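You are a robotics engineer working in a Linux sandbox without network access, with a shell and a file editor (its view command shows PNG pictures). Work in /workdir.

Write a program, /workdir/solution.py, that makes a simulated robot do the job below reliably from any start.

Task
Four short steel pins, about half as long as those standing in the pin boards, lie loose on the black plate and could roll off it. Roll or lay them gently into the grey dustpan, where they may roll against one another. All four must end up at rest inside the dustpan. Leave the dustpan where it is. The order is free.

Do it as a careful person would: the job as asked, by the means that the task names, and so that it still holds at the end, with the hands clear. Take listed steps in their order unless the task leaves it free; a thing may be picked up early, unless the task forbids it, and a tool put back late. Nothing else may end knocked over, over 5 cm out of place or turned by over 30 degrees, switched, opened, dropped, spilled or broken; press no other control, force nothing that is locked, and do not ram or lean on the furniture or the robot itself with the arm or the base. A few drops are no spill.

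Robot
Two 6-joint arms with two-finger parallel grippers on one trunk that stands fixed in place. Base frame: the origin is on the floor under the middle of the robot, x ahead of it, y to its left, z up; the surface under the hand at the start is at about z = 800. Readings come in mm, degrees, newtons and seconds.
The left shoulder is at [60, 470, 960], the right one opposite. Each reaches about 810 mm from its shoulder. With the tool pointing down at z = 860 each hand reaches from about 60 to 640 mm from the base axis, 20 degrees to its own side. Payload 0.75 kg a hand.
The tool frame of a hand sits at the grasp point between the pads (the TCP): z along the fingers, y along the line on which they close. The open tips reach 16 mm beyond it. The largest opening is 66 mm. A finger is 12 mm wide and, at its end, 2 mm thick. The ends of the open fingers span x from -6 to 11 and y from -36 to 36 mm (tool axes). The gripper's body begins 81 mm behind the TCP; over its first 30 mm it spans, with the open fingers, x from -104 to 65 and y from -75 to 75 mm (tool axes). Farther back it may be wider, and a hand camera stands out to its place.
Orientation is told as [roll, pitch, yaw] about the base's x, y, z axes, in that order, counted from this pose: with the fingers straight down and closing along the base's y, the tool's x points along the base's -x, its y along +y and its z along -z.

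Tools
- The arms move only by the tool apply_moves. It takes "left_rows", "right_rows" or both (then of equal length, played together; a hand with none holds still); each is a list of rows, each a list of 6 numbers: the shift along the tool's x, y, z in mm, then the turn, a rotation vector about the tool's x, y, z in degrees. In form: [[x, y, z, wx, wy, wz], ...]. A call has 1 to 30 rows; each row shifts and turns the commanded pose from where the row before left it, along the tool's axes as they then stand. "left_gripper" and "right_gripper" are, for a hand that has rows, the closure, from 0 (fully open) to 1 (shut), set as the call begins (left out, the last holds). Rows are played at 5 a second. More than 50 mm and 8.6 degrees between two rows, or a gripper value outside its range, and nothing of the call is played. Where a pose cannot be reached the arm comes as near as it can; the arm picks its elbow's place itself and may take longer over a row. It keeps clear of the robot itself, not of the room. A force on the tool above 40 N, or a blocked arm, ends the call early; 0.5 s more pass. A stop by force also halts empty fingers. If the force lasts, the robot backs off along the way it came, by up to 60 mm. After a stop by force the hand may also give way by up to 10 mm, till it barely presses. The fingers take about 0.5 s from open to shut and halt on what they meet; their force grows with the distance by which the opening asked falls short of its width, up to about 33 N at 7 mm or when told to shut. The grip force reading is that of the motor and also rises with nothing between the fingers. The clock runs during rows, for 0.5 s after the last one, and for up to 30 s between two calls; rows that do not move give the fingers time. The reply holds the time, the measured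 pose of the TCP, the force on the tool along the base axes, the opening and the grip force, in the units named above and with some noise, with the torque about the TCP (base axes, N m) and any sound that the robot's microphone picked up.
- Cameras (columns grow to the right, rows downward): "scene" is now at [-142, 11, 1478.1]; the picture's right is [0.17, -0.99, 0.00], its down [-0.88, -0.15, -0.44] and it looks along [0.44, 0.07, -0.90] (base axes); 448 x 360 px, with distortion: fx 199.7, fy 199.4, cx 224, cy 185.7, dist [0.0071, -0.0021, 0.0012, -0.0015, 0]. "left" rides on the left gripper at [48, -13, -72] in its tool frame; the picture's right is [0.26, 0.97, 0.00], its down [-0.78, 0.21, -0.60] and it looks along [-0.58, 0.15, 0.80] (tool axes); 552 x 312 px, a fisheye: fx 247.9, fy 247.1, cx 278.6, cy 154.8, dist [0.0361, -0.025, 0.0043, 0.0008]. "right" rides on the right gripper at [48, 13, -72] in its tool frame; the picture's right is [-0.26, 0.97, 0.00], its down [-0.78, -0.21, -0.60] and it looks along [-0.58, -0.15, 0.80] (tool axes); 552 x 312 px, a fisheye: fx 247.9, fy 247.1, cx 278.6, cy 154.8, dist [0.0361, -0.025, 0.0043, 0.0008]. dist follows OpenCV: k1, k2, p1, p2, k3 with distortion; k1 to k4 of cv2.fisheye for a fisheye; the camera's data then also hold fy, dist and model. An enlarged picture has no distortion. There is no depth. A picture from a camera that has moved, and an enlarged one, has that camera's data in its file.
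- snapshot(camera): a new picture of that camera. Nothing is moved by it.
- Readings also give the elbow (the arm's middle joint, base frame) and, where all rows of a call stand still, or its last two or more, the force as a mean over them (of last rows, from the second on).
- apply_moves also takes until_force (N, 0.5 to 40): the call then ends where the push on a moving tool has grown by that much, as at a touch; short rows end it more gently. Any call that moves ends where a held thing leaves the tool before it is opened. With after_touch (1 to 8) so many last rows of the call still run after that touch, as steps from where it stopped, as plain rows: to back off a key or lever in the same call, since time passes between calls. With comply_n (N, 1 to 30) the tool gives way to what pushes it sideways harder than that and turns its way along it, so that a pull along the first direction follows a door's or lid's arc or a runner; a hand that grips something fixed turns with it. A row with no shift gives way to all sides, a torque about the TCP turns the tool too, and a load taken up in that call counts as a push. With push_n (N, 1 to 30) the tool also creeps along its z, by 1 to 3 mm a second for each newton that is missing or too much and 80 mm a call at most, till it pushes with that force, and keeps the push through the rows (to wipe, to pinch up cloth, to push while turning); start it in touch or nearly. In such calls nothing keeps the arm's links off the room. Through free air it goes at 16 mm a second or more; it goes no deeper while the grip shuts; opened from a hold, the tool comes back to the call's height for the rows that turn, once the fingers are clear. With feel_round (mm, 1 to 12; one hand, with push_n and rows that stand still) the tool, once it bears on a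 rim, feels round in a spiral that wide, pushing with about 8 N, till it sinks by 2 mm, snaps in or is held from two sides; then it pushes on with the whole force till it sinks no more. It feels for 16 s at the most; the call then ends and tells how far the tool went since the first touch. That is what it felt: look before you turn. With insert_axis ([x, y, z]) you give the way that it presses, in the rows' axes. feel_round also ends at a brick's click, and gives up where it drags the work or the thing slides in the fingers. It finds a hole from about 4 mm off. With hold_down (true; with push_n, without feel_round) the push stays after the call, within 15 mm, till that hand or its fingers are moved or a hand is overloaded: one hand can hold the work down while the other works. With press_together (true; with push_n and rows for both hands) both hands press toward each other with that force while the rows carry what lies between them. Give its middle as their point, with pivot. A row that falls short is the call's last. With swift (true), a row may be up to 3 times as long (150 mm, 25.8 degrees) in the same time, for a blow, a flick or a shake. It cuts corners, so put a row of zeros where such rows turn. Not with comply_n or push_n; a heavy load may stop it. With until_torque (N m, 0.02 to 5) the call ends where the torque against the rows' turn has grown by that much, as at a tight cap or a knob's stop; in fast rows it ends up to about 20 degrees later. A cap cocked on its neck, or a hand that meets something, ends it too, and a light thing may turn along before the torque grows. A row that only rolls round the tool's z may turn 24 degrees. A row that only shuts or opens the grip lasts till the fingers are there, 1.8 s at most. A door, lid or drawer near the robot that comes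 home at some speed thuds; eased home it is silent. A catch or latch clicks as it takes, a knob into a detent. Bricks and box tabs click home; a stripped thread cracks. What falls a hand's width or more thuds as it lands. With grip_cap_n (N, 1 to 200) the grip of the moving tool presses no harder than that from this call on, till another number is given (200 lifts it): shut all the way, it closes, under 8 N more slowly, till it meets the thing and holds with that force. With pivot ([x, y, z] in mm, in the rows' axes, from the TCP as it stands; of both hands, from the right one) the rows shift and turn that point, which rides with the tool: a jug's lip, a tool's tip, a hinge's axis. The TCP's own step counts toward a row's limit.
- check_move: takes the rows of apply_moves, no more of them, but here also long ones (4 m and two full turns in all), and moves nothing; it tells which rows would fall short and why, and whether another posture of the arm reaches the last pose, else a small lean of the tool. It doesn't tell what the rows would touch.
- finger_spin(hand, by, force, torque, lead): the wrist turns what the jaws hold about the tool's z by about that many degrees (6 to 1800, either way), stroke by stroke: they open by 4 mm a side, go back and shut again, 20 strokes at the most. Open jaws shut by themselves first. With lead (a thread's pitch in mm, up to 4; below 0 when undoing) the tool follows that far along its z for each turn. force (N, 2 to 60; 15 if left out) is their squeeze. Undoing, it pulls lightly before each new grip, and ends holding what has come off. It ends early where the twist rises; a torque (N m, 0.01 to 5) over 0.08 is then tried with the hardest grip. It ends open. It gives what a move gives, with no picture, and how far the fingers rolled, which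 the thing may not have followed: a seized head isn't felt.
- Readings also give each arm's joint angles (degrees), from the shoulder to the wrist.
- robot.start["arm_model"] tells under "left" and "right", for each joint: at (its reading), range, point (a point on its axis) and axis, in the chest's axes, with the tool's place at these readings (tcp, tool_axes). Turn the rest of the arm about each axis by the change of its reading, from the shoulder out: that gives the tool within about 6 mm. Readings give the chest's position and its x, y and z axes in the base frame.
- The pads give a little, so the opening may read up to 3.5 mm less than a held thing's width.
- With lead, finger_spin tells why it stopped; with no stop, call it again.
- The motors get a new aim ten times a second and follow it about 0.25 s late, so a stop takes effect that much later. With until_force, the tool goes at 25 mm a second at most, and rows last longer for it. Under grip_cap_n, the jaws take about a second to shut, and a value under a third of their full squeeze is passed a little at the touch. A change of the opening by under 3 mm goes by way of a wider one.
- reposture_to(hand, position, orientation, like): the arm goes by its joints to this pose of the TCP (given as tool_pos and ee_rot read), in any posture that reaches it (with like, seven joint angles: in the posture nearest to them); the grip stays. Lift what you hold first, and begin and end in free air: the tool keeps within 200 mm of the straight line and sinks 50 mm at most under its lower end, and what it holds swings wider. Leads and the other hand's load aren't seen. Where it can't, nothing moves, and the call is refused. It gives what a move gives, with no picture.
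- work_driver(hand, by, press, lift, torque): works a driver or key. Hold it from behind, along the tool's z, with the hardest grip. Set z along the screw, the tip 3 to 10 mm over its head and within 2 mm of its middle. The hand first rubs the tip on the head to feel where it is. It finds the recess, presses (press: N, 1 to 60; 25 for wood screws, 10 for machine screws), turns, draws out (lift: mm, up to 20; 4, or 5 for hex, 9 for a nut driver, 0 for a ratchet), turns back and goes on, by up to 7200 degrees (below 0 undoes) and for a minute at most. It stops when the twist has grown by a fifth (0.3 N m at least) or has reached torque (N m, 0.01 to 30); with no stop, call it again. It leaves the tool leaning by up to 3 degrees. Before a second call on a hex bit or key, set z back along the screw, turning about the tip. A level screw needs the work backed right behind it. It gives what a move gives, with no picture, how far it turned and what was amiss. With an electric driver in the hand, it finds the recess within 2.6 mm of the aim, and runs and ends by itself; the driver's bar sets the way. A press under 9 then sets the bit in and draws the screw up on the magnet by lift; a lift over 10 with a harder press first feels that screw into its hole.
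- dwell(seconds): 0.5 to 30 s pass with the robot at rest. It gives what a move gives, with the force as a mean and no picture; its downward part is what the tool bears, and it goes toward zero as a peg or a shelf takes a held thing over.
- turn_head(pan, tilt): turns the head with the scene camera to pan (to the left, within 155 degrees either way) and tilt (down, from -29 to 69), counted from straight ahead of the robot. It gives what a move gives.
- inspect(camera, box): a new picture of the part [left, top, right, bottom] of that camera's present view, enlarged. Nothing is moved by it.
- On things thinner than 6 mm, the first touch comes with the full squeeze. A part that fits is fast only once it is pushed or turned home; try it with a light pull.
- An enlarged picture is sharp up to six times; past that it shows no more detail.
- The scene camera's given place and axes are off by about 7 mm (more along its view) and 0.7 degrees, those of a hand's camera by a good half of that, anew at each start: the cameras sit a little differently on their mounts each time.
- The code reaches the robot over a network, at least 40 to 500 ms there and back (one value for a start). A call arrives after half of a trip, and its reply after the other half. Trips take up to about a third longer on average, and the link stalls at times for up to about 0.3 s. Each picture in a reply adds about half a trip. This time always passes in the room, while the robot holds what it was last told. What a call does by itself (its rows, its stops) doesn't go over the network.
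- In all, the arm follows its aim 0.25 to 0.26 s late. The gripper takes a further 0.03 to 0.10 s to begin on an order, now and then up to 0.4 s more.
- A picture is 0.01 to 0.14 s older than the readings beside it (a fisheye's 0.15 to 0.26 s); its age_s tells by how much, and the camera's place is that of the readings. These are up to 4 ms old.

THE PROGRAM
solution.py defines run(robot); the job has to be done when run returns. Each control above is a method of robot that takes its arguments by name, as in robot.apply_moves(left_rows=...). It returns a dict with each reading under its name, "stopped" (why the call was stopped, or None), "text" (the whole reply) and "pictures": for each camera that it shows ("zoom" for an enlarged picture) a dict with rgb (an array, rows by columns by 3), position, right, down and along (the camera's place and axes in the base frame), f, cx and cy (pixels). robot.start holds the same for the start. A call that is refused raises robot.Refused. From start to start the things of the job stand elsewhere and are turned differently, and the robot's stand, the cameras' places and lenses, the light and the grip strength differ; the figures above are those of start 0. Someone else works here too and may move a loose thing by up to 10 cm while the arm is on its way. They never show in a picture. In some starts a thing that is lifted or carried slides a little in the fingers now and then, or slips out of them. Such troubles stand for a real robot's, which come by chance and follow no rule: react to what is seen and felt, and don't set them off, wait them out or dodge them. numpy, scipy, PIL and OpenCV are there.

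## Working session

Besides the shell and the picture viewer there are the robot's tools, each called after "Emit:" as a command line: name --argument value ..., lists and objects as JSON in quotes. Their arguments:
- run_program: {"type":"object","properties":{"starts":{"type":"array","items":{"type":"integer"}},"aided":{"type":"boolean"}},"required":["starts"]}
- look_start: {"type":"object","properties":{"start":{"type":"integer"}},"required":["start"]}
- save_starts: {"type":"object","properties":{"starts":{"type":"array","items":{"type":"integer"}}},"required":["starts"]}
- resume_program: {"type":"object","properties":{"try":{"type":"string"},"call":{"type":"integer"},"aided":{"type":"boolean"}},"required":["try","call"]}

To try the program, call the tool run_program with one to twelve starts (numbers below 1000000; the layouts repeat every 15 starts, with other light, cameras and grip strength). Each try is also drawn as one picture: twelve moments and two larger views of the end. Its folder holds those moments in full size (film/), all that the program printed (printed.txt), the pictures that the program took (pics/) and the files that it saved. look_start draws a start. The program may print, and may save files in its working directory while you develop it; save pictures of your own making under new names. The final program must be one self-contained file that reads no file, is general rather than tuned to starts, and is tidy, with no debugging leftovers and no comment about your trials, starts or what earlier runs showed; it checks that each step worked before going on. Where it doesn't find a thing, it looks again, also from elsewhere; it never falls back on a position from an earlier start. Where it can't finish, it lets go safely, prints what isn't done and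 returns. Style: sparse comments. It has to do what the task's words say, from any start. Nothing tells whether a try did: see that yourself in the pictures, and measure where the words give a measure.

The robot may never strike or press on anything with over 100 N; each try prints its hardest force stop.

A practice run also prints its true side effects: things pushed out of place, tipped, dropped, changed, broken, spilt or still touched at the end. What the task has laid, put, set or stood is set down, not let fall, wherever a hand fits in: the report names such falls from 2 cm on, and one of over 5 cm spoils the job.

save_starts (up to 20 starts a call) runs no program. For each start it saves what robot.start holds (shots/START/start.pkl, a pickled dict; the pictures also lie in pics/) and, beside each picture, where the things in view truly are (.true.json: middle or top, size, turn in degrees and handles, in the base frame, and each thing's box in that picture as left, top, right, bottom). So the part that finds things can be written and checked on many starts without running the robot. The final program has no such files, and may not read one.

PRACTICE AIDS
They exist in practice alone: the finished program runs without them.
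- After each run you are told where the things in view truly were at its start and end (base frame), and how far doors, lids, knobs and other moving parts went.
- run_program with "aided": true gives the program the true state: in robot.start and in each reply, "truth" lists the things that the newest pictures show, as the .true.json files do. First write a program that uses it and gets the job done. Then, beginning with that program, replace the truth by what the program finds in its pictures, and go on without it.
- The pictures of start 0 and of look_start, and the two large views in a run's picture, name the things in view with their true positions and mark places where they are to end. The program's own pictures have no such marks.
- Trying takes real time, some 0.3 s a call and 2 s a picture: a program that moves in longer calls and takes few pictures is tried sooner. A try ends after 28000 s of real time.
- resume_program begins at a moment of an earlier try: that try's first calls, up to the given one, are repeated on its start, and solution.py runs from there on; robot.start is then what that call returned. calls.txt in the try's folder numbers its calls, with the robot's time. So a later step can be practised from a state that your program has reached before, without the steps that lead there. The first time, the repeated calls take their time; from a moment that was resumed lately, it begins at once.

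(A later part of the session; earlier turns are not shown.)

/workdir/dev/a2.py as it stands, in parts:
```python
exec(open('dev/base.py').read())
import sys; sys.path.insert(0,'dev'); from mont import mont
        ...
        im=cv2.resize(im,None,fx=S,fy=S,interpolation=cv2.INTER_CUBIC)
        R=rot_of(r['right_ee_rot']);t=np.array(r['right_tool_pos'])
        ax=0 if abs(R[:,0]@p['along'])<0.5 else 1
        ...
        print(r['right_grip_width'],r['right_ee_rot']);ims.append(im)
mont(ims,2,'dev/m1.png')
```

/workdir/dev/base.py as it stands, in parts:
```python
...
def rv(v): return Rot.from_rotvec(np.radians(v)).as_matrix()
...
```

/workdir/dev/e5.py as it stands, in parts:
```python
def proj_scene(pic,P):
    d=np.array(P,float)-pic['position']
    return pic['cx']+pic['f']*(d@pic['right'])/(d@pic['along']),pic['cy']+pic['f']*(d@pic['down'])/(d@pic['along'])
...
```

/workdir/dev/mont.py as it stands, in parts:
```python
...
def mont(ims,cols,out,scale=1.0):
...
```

Emit:
run_program --starts '[15,16,17,18,19,20,21,22]' --aided true

```text
start 15: the program ran to its end; ended at 50 s after 33 calls; force stops 0; side effects: none; picture: runs/007_start15/film.png
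truly, at the start (base frame, mm): short locating pin middle [306.0, 250.0, 811.0], turned -90.0 degrees; dustpan top [473.0, -88.0, 805.0], turned -5.0 degrees; short locating pin middle [305.0, -250.0, 811.0], turned -90.0 degrees; short locating pin middle [306.0, 330.0, 811.0], turned -90.0 degrees; short locating pin middle [305.0, -330.0, 811.0], turned -90.0 degrees; dustpan middle [435.0, -85.0, 832.0], turned -5.0 degrees; locating pin middle [693.0, -197.0, 1010.0], turned -90.0 degrees
truly, at the end (base frame, mm): short locating pin middle [306.0, 250.0, 811.0], turned -90.0 degrees; dustpan top [473.0, -88.0, 805.0], turned -5.0 degrees; short locating pin middle [305.0, -250.0, 811.0], turned -90.0 degrees; short locating pin middle [306.0, 330.0, 811.0], turned -90.0 degrees; short locating pin middle [305.0, -330.0, 811.0], turned -90.0 degrees; marker pen middle [550.0, -420.0, 809.0], turned -90.0 degrees

start 16: the program ran to its end; ended at 46 s after 33 calls; force stops 0; side effects: none; picture: runs/007_start16/film.png
truly, at the start (base frame, mm): short locating pin middle [356.0, 300.0, 811.0], turned -90.0 degrees; dustpan top [420.0, -5.0, 805.0], turned 167.0 degrees; short locating pin middle [356.0, -200.0, 811.0], turned -90.0 degrees; short locating pin middle [356.0, 380.0, 811.0], turned -90.0 degrees; short locating pin middle [356.0, -280.0, 811.0], turned -90.0 degrees; dustpan middle [457.0, -13.0, 832.0], turned 167.0 degrees; locating pin middle [743.0, -147.0, 1010.0], turned -90.0 degrees; marker pen middle [600.0, -370.0, 809.0], turned -90.0 degrees
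truly, at the end (base frame, mm): short locating pin middle [356.0, 300.0, 811.0], turned -90.0 degrees; dustpan top [420.0, -5.0, 805.0], turned 167.0 degrees; short locating pin middle [356.0, -200.0, 811.0], turned -90.0 degrees; short locating pin middle [356.0, 380.0, 811.0], turned -90.0 degrees; short locating pin middle [356.0, -280.0, 811.0], turned -90.0 degrees

start 17: the program ran to its end; ended at 43 s after 33 calls; force stops 0; side effects: none; picture: runs/007_start17/film.png
truly, at the start (base frame, mm): short locating pin middle [356.0, 200.0, 811.0], turned -90.0 degrees; dustpan top [551.0, -114.0, 805.0], turned 1.0 degrees; short locating pin middle [356.0, -300.0, 811.0], turned -90.0 degrees; short locating pin middle [356.0, 280.0, 811.0], turned -90.0 degrees; short locating pin middle [356.0, -380.0, 811.0], turned -90.0 degrees; dustpan middle [513.0, -115.0, 832.0], turned 1.0 degrees; locating pin middle [743.0, -247.0, 1010.0], turned -90.0 degrees; marker pen middle [600.0, -470.0, 809.0], turned -90.0 degrees
truly, at the end (base frame, mm): short locating pin middle [356.0, 200.0, 811.0], turned -90.0 degrees; dustpan top [551.0, -114.0, 805.0], turned 1.0 degrees; short locating pin middle [356.0, -300.0, 811.0], turned -90.0 degrees; short locating pin middle [356.0, 280.0, 811.0], turned -90.0 degrees; short locating pin middle [356.0, -380.0, 811.0], turned -90.0 degrees

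start 18: the program ran to its end; ended at 52 s after 35 calls; force stops 0; side effects: none; picture: runs/007_start18/film.png
truly, at the start (base frame, mm): short locating pin middle [406.0, 250.0, 811.0], turned -90.0 degrees; dustpan top [575.0, -26.0, 805.0], turned -82.0 degrees; short locating pin middle [405.0, -250.0, 811.0], turned -90.0 degrees; short locating pin middle [406.0, 330.0, 811.0], turned -90.0 degrees; short locating pin middle [405.0, -330.0, 811.0], turned -90.0 degrees; dustpan middle [570.0, 11.0, 832.0], turned -82.0 degrees
truly, at the end (base frame, mm): short locating pin middle [406.0, 250.0, 811.0], turned -90.0 degrees; dustpan top [575.0, -26.0, 805.0], turned -82.0 degrees; short locating pin middle [405.0, -250.0, 811.0], turned -90.0 degrees; short locating pin middle [406.0, 330.0, 811.0], turned -90.0 degrees; short locating pin middle [405.0, -330.0, 811.0], turned -90.0 degrees

start 19: the program ran to its end; ended at 49 s after 33 calls; force stops 0; side effects: none; picture: runs/007_start19/film.png
truly, at the start (base frame, mm): short locating pin middle [306.0, 300.0, 811.0], turned -90.0 degrees; dustpan top [365.0, 140.0, 805.0], turned 179.0 degrees; short locating pin middle [306.0, -200.0, 811.0], turned -90.0 degrees; short locating pin middle [306.0, 380.0, 811.0], turned -90.0 degrees; short locating pin middle [306.0, -280.0, 811.0], turned -90.0 degrees; dustpan middle [403.0, 139.0, 832.0], turned 179.0 degrees; locating pin middle [693.0, -147.0, 1010.0], turned -90.0 degrees
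truly, at the end (base frame, mm): short locating pin middle [306.0, 300.0, 811.0], turned -90.0 degrees; dustpan top [365.0, 140.0, 805.0], turned 179.0 degrees; short locating pin middle [306.0, -200.0, 811.0], turned -90.0 degrees; short locating pin middle [306.0, 380.0, 811.0], turned -90.0 degrees; short locating pin middle [306.0, -280.0, 811.0], turned -90.0 degrees; dustpan middle [403.0, 139.0, 832.0], turned 179.0 degrees; marker pen middle [550.0, -370.0, 809.0], turned -90.0 degrees

start 20: the program ran to its end; ended at 45 s after 33 calls; force stops 0; side effects: none; picture: runs/007_start20/film.png
truly, at the start (base frame, mm): short locating pin middle [406.0, 300.0, 811.0], turned -90.0 degrees; dustpan top [469.0, 3.0, 805.0], turned -144.0 degrees; short locating pin middle [406.0, -200.0, 811.0], turned -90.0 degrees; short locating pin middle [406.0, 380.0, 811.0], turned -90.0 degrees; short locating pin middle [406.0, -280.0, 811.0], turned -90.0 degrees; dustpan middle [500.0, 25.0, 832.0], turned -144.0 degrees
truly, at the end (base frame, mm): short locating pin middle [407.0, 199.0, 811.0], turned 89.0 degrees; dustpan top [469.0, 3.0, 805.0], turned -144.0 degrees; short locating pin middle [406.0, -200.0, 811.0], turned -90.0 degrees; short locating pin middle [406.0, 380.0, 811.0], turned -90.0 degrees; short locating pin middle [406.0, -280.0, 811.0], turned -90.0 degrees

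start 21: the program ran to its end; ended at 44 s after 33 calls; force stops 0; side effects: none; picture: runs/007_start21/film.png
truly, at the start (base frame, mm): short locating pin middle [406.0, 300.0, 811.0], turned -90.0 degrees; dustpan top [480.0, 86.0, 805.0], turned 162.0 degrees; short locating pin middle [406.0, -200.0, 811.0], turned -90.0 degrees; short locating pin middle [406.0, 380.0, 811.0], turned -90.0 degrees; short locating pin middle [406.0, -280.0, 811.0], turned -90.0 degrees; dustpan middle [516.0, 74.0, 832.0], turned 162.0 degrees
truly, at the end (base frame, mm): short locating pin middle [406.0, 300.0, 811.0], turned -90.0 degrees; dustpan top [480.0, 86.0, 805.0], turned 162.0 degrees; short locating pin middle [471.0, -212.0, 811.0], turned -90.0 degrees; short locating pin middle [406.0, 380.0, 811.0], turned -90.0 degrees; short locating pin middle [406.0, -280.0, 811.0], turned -90.0 degrees

start 22: the program ran to its end; ended at 50 s after 33 calls; force stops 0; side effects: none; picture: runs/007_start22/film.png
truly, at the start (base frame, mm): short locating pin middle [356.0, 250.0, 811.0], turned -90.0 degrees; dustpan top [556.0, 57.0, 805.0], turned 87.0 degrees; short locating pin middle [355.0, -250.0, 811.0], turned -90.0 degrees; short locating pin middle [356.0, 330.0, 811.0], turned -90.0 degrees; short locating pin middle [355.0, -330.0, 811.0], turned -90.0 degrees; dustpan middle [554.0, 19.0, 832.0], turned 87.0 degrees; locating pin middle [743.0, -197.0, 1010.0], turned -90.0 degrees
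truly, at the end (base frame, mm): short locating pin middle [356.0, 250.0, 811.0], turned -90.0 degrees; dustpan top [556.0, 57.0, 805.0], turned 87.0 degrees; short locating pin middle [423.0, -258.0, 811.0], turned -90.0 degrees; short locating pin middle [356.0, 330.0, 811.0], turned -90.0 degrees; short locating pin middle [355.0, -330.0, 811.0], turned -90.0 degrees
```

Emit:
run_program --starts '[23,24,25,26,27,28,29]' --aided true

```text
start 23: the program ran to its end; ended at 46 s after 35 calls; force stops 0; side effects: none; picture: runs/008_start23/film.png
truly, at the start (base frame, mm): short locating pin middle [356.0, 250.0, 811.0], turned -90.0 degrees; dustpan top [536.0, 17.0, 805.0], turned -27.0 degrees; short locating pin middle [355.0, -250.0, 811.0], turned -90.0 degrees; short locating pin middle [356.0, 330.0, 811.0], turned -90.0 degrees; short locating pin middle [355.0, -330.0, 811.0], turned -90.0 degrees; dustpan middle [503.0, 34.0, 832.0], turned -27.0 degrees; locating pin middle [743.0, -197.0, 1010.0], turned -90.0 degrees
truly, at the end (base frame, mm): short locating pin middle [356.0, 250.0, 811.0], turned -90.0 degrees; dustpan top [536.0, 17.0, 805.0], turned -27.0 degrees; short locating pin middle [435.0, -286.0, 811.0], turned -93.0 degrees; short locating pin middle [356.0, 330.0, 811.0], turned -90.0 degrees; short locating pin middle [355.0, -330.0, 811.0], turned -90.0 degrees

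start 24: the program ran to its end; ended at 45 s after 33 calls; force stops 0; side effects: none; picture: runs/008_start24/film.png
truly, at the start (base frame, mm): short locating pin middle [356.0, 250.0, 811.0], turned -90.0 degrees; dustpan top [458.0, 66.0, 805.0], turned 171.0 degrees; short locating pin middle [356.0, -250.0, 811.0], turned -90.0 degrees; short locating pin middle [356.0, 330.0, 811.0], turned -90.0 degrees; short locating pin middle [356.0, -330.0, 811.0], turned -90.0 degrees; dustpan middle [495.0, 60.0, 832.0], turned 171.0 degrees
truly, at the end (base frame, mm): short locating pin middle [356.0, 250.0, 811.0], turned -90.0 degrees; dustpan top [458.0, 66.0, 805.0], turned 171.0 degrees; short locating pin middle [356.0, -250.0, 811.0], turned -90.0 degrees; short locating pin middle [356.0, 330.0, 811.0], turned -90.0 degrees; short locating pin middle [356.0, -330.0, 811.0], turned -90.0 degrees

start 25: the program ran to its end; ended at 41 s after 33 calls; force stops 0; side effects: none; picture: runs/008_start25/film.png
truly, at the start (base frame, mm): short locating pin middle [406.0, 250.0, 811.0], turned -90.0 degrees; dustpan top [533.0, -38.0, 805.0], turned -105.0 degrees; short locating pin middle [405.0, -250.0, 811.0], turned -90.0 degrees; short locating pin middle [406.0, 330.0, 811.0], turned -90.0 degrees; short locating pin middle [405.0, -330.0, 811.0], turned -90.0 degrees; dustpan middle [543.0, -1.0, 832.0], turned -105.0 degrees
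truly, at the end (base frame, mm): short locating pin middle [406.0, 250.0, 811.0], turned -90.0 degrees; dustpan top [533.0, -38.0, 805.0], turned -105.0 degrees; short locating pin middle [405.0, -250.0, 811.0], turned -90.0 degrees; short locating pin middle [406.0, 330.0, 811.0], turned -90.0 degrees; short locating pin middle [405.0, -330.0, 811.0], turned -90.0 degrees

start 26: the program ran to its end; ended at 47 s after 35 calls; force stops 0; side effects: none; picture: runs/008_start26/film.png
truly, at the start (base frame, mm): short locating pin middle [406.0, 250.0, 811.0], turned -90.0 degrees; dustpan top [555.0, 3.0, 805.0], turned -95.0 degrees; short locating pin middle [406.0, -250.0, 811.0], turned -90.0 degrees; short locating pin middle [406.0, 330.0, 811.0], turned -90.0 degrees; short locating pin middle [406.0, -330.0, 811.0], turned -90.0 degrees; dustpan middle [558.0, 41.0, 832.0], turned -95.0 degrees
truly, at the end (base frame, mm): short locating pin middle [406.0, 250.0, 811.0], turned -90.0 degrees; dustpan top [555.0, 3.0, 805.0], turned -95.0 degrees; short locating pin middle [406.0, -250.0, 811.0], turned -90.0 degrees; short locating pin middle [406.0, 330.0, 811.0], turned -90.0 degrees; short locating pin middle [406.0, -330.0, 811.0], turned -90.0 degrees

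start 27: the program ran to its end; ended at 60 s after 35 calls; force stops 0; side effects: none; picture: runs/008_start27/film.png
truly, at the start (base frame, mm): short locating pin middle [356.0, 200.0, 811.0], turned -90.0 degrees; dustpan top [458.0, -45.0, 805.0], turned 22.0 degrees; short locating pin middle [356.0, -300.0, 811.0], turned -90.0 degrees; short locating pin middle [356.0, 280.0, 811.0], turned -90.0 degrees; short locating pin middle [356.0, -380.0, 811.0], turned -90.0 degrees; dustpan middle [423.0, -59.0, 832.0], turned 22.0 degrees; locating pin middle [743.0, -247.0, 1010.0], turned -90.0 degrees; marker pen middle [600.0, -470.0, 809.0], turned -90.0 degrees
truly, at the end (base frame, mm): short locating pin middle [356.0, 200.0, 811.0], turned -90.0 degrees; dustpan top [458.0, -45.0, 805.0], turned 22.0 degrees; short locating pin middle [356.0, -300.0, 811.0], turned -90.0 degrees; short locating pin middle [356.0, 280.0, 811.0], turned -90.0 degrees; short locating pin middle [356.0, -380.0, 811.0], turned -90.0 degrees

start 28: the program ran to its end; ended at 48 s after 33 calls; force stops 0; side effects: none; picture: runs/008_start28/film.png
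truly, at the start (base frame, mm): short locating pin middle [306.0, 200.0, 811.0], turned -90.0 degrees; dustpan top [346.0, -108.0, 805.0], turned 169.0 degrees; short locating pin middle [305.0, -300.0, 811.0], turned -90.0 degrees; short locating pin middle [306.0, 280.0, 811.0], turned -90.0 degrees; short locating pin middle [305.0, -380.0, 811.0], turned -90.0 degrees; dustpan middle [383.0, -115.0, 832.0], turned 169.0 degrees; locating pin middle [693.0, -247.0, 1010.0], turned -90.0 degrees
truly, at the end (base frame, mm): short locating pin middle [317.0, 148.0, 811.0], turned 85.0 degrees; dustpan top [346.0, -108.0, 805.0], turned 169.0 degrees; short locating pin middle [305.0, -300.0, 811.0], turned -90.0 degrees; short locating pin middle [306.0, 280.0, 811.0], turned -90.0 degrees; short locating pin middle [305.0, -380.0, 811.0], turned -90.0 degrees; dustpan middle [383.0, -115.0, 832.0], turned 169.0 degrees; marker pen middle [550.0, -470.0, 809.0], turned -90.0 degrees

start 29: the program ran to its end; ended at 51 s after 35 calls; force stops 0; side effects: none; picture: runs/008_start29/film.png
truly, at the start (base frame, mm): short locating pin middle [356.0, 250.0, 811.0], turned -90.0 degrees; dustpan top [507.0, 10.0, 805.0], turned -6.0 degrees; short locating pin middle [356.0, -250.0, 811.0], turned -90.0 degrees; short locating pin middle [356.0, 330.0, 811.0], turned -90.0 degrees; short locating pin middle [356.0, -330.0, 811.0], turned -90.0 degrees; dustpan middle [469.0, 14.0, 832.0], turned -6.0 degrees
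truly, at the end (base frame, mm): short locating pin middle [356.0, 250.0, 811.0], turned -90.0 degrees; dustpan top [507.0, 10.0, 805.0], turned -6.0 degrees; short locating pin middle [356.0, -250.0, 811.0], turned -90.0 degrees; short locating pin middle [356.0, 330.0, 811.0], turned -90.0 degrees; short locating pin middle [356.0, -330.0, 811.0], turned -90.0 degrees
```

```bash
cd /workdir; cat > dev/data.py <<'E'
import pickle,glob,numpy as np
def load(s,pat=None):
    f=sorted(glob.glob(pat or f'/workdir/runs/*_start{s}/log.pkl'))[0]
    L=pickle.load(open(f,'rb'));out=[];st={}
    for n,c,r in L:
        st={**st,**r}
        if n in('snapshot','inspect'):
            (k,p),=r['pictures'].items();out.append((k,p,st))
    return L,out
E
cat > dev/a3.py <<'E'
import sys; sys.path.insert(0,'dev'); from mont import mont; from data import *
ims=[]
for s in range(15,30):
    L,o=load(s); prev=None
    for i,(n,c,r) in enumerate(L):
        T=[tuple(t['centre']) for t in r.get('truth',[]) if t['name'].startswith('short')]
        if prev is None: prev=set(T)
        for t in T:
            if min(np.linalg.norm(np.subtract(t,p)) for p in prev)>5: print(s,i,n,r.get('time'),t,r.get('left_tool_pos'),r.get('right_tool_pos'));prev.add(t)
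    if s in(18,22,20,27): ims.append(o[3][1]['rgb'][:,:,::-1].copy())
mont(ims,2,'dev/m1.png',2)
E
python3 dev/a3.py
```

```text
20 16 apply_moves 17.6 (407.0, 239.0, 811.0) [401.2, 298.2, 856.3] [190.3, -428.8, 1059.8]
20 17 snapshot None (407.0, 230.0, 811.0) None None
20 18 apply_moves 19.0 (407.0, 199.0, 811.0) [394.2, 301.3, 919.2] [190.2, -428.9, 1059.8]
21 28 apply_moves 35.5 (467.0, -211.0, 811.0) [191.1, 429.7, 1059.1] [401.4, -195.3, 856.1]
22 28 apply_moves 40.8 (423.0, -258.0, 811.0) [191.1, 431.3, 1059.0] [350.7, -247.0, 855.7]
23 30 apply_moves 38.0 (415.0, -279.0, 811.0) [190.2, 431.1, 1058.3] [350.6, -247.5, 856.8]
23 31 snapshot None (435.0, -286.0, 811.0) None None
28 16 apply_moves 20.5 (317.0, 148.0, 811.0) [301.7, 197.1, 857.3] [190.3, -430.8, 1058.8]
```

View /workdir/dev/m1.png

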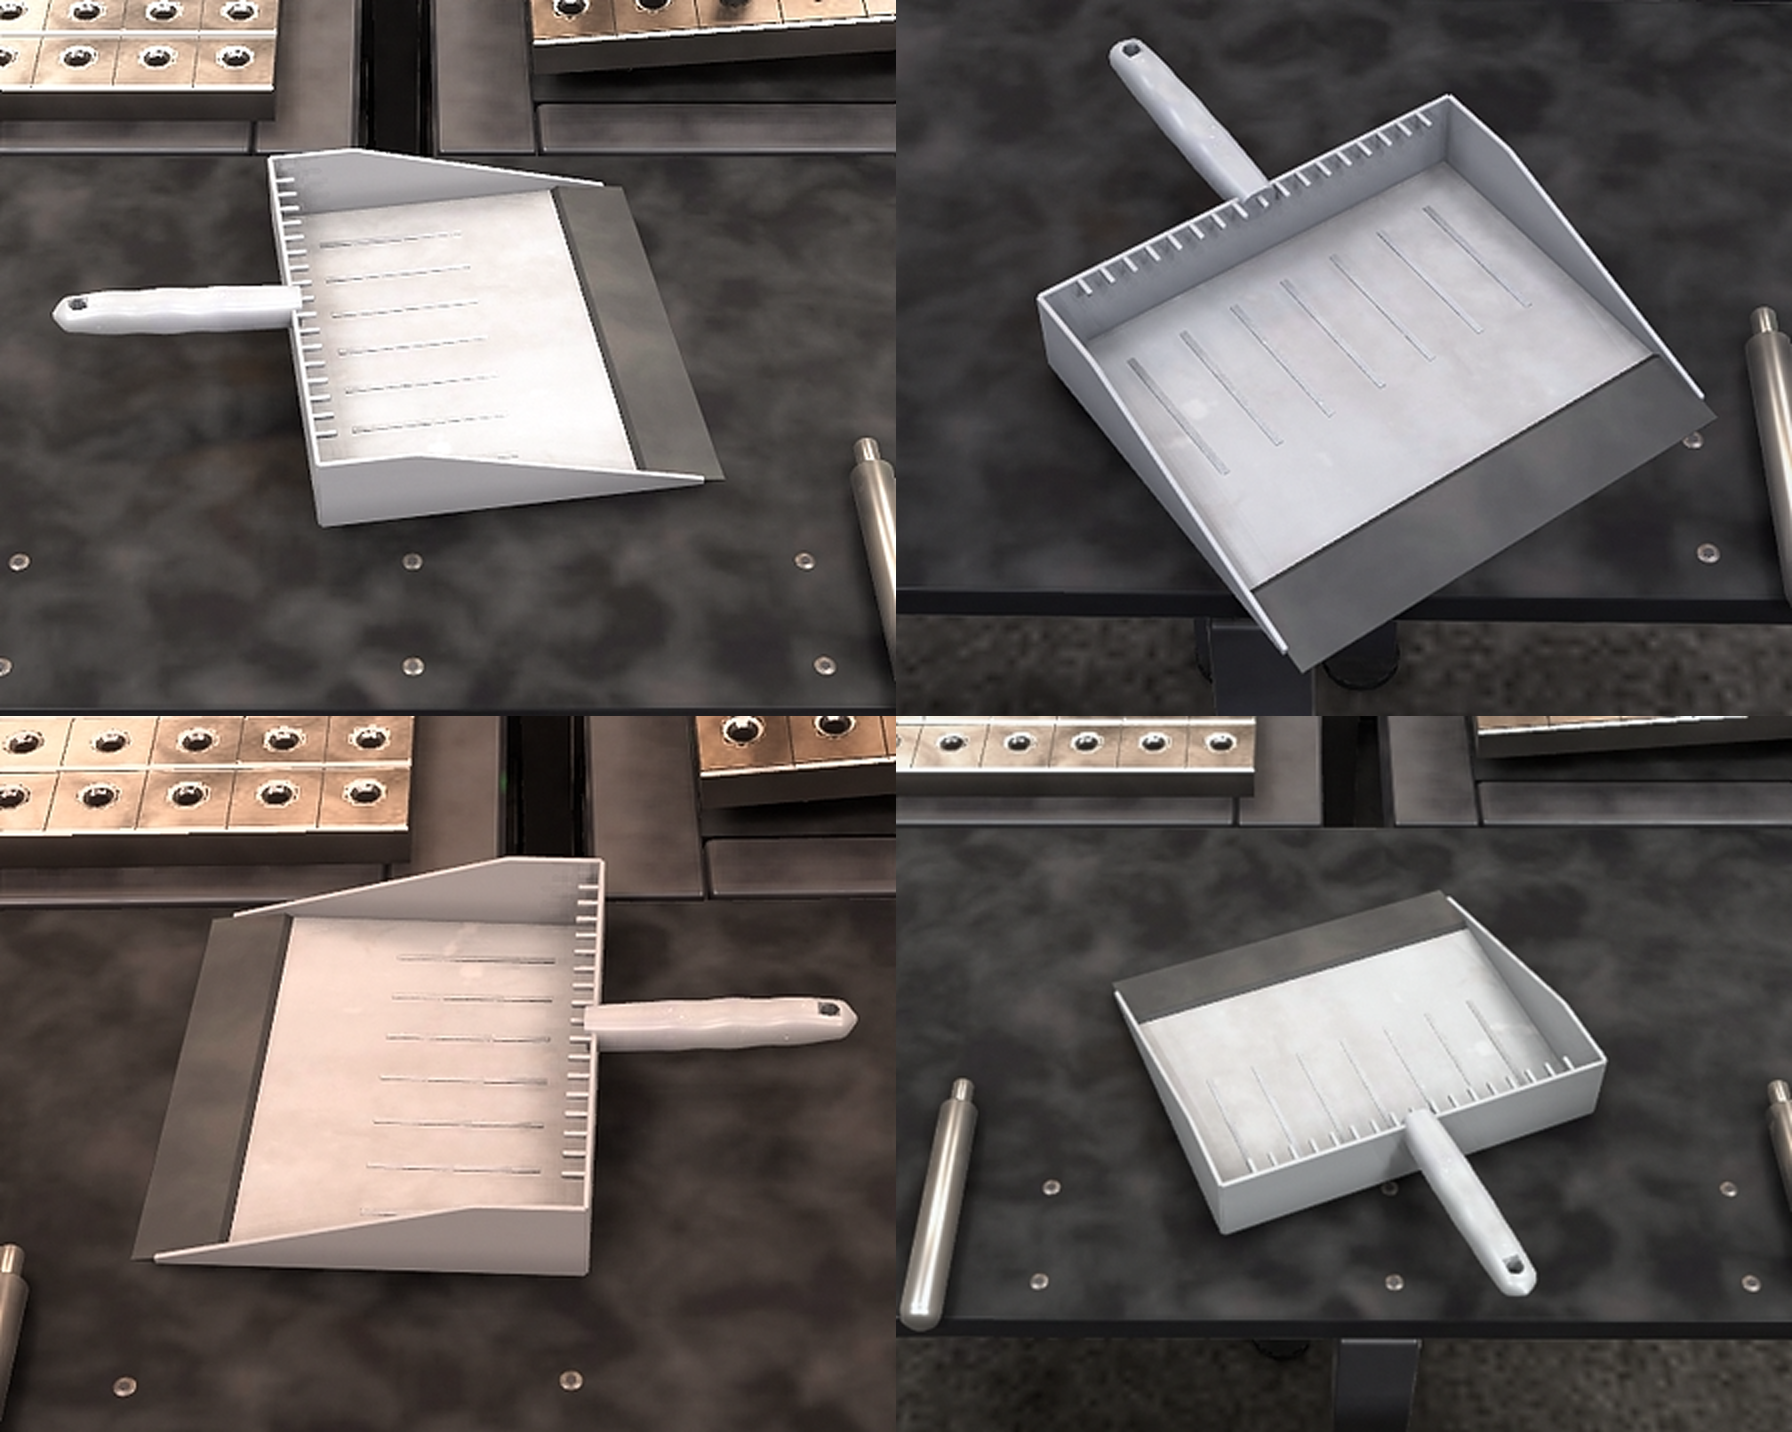

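```bash
cd /workdir; cat > dev/a4.py <<'E'
exec(open('dev/base.py').read())
import sys; sys.path.insert(0,'dev'); from data import *
from scipy.optimize import least_squares
np.set_printoptions(suppress=True,linewidth=200,precision=1)
obs={18:((0,0),dict(bt=[(269,157),(316,463)],kn=[(357,150),(416,456)],wt=[(602,184),(703,480)],lc=[(623,187),(724,479)],li=[(550,190),None],bb=[None,(322,527)],ht=[(52,315),None])),
20:((896,0),dict(bt=[(1450,96),(1038,298)],kn=[(1512,149),(1099,370)],wt=[(1703,398),(1285,653)],lc=[(1717,416),(1302,672)],li=[(1651,354),(1251,589)],fb=[(1446,160),(1088,337)],bb=[None,(1046,357)],ht=[(1116,42),None])),
22:((0,716),dict(bt=[(590,1206),(604,859)],kn=[(474,1207),(506,857)],wt=[(154,1258),(234,915)],lc=[(132,1260),(213,919)],li=[None,(295,918)],bb=[(587,1275),None],ht=[(857,1020),None])),
27:((896,716),dict(bt=[(1220,1187),(1606,1060)],kn=[(1184,1116),(1564,1002)],wt=[(1117,992),(1449,898)],lc=[(1113,983),(1441,890)],li=[(1141,1024),(1468,929)],bb=[(1224,1235),(1594,1112)],ht=[(1525,1294),None]))}
names=['bt','kn','wt','lc','li','bb','fb','ht']
x0=np.array([[-80,110,55],[-40,112,55],[120,120,5],[133,122,0],[90,115,5],[-80,110,0],[-78,108,3],[-209,0,55.]])
D={}
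for s in obs:
    L,o=load(s);D[s]=(o[3][1],[t for t in L[0][2]['truth'] if 'top' in t][0])
def res(x):
    M=x[:24].reshape(8,3);out=[]
    for k,(s,(off,ob)) in enumerate(obs.items()):
        p,P=D[s];e=x[24+6*k:30+6*k];Rz=rv([0,0,P['yaw']])
        for n,pts in ob.items():
            for sg,px in zip((1,-1),pts):
                if px is None: continue
                X=Rz@(M[names.index(n)]*[1,sg,1])+[*P['top'][:2],800]
                d=rv(e[3:])@(X-p['position']-e[:3])
                u=np.array([p['cx']+p['f']*(d@p['right'])/(d@p['along']),p['cy']+p['f']*(d@p['down'])/(d@p['along'])])
                out+=list((u-((np.array(px)-off+0.5)/2-0.5))/0.5)
        out+=list(e[:3]/5)+list(e[3:]/0.5)
    out+=[(M[3,0]-133.5)*3,(M[3,1]-122.5)*3,(M[3,2]-0.5)*3,M[7,1]*3,M[5,2]-0,(M[6,2]-3)]
    return np.array(out)
r=least_squares(res,np.r_[x0.ravel(),np.zeros(24)])
for n,m in zip(names,r.x[:24].reshape(8,3)): print(n,m)
print(r.x[24:].reshape(4,6),np.sqrt(np.mean(r.fun**2)))
E
python3 dev/a4.py
cat > dev/a5.py <<'E'
import sys; sys.path.insert(0,'dev'); from mont import mont; from data import *
ims=[]
for s in (17,21):
    L,o=load(s); ims+=[p['rgb'][:,:,::-1].copy() for k,p,st in o if k in('left','right')][:12]
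mont(ims,4,'dev/m1.png',0.75)
E
python3 dev/a5.py
```

```text
bt [-81.4 121.7  44.6]
kn [-29.5 122.4  44.2]
wt [122.2 122.2   1.1]
lc [133.6 121.6  -0.4]
li [ 87.8 117.6   3.6]
bb [-81.5 122.8  -1.8]
fb [-69.  107.8  12.9]
ht [-208.5   -0.4   48.7]
[[ -9.   -2.2  -5.3   0.3  -0.3   0.3]
 [  6.6  10.6  12.9   0.9  -1.5  -0.3]
 [ -3.9  -4.8  -1.7  -0.5  -0.1   0.6]
 [-10.9  -4.2   0.8  -0.5   0.   -0.4]] 1.8021003502185777
```

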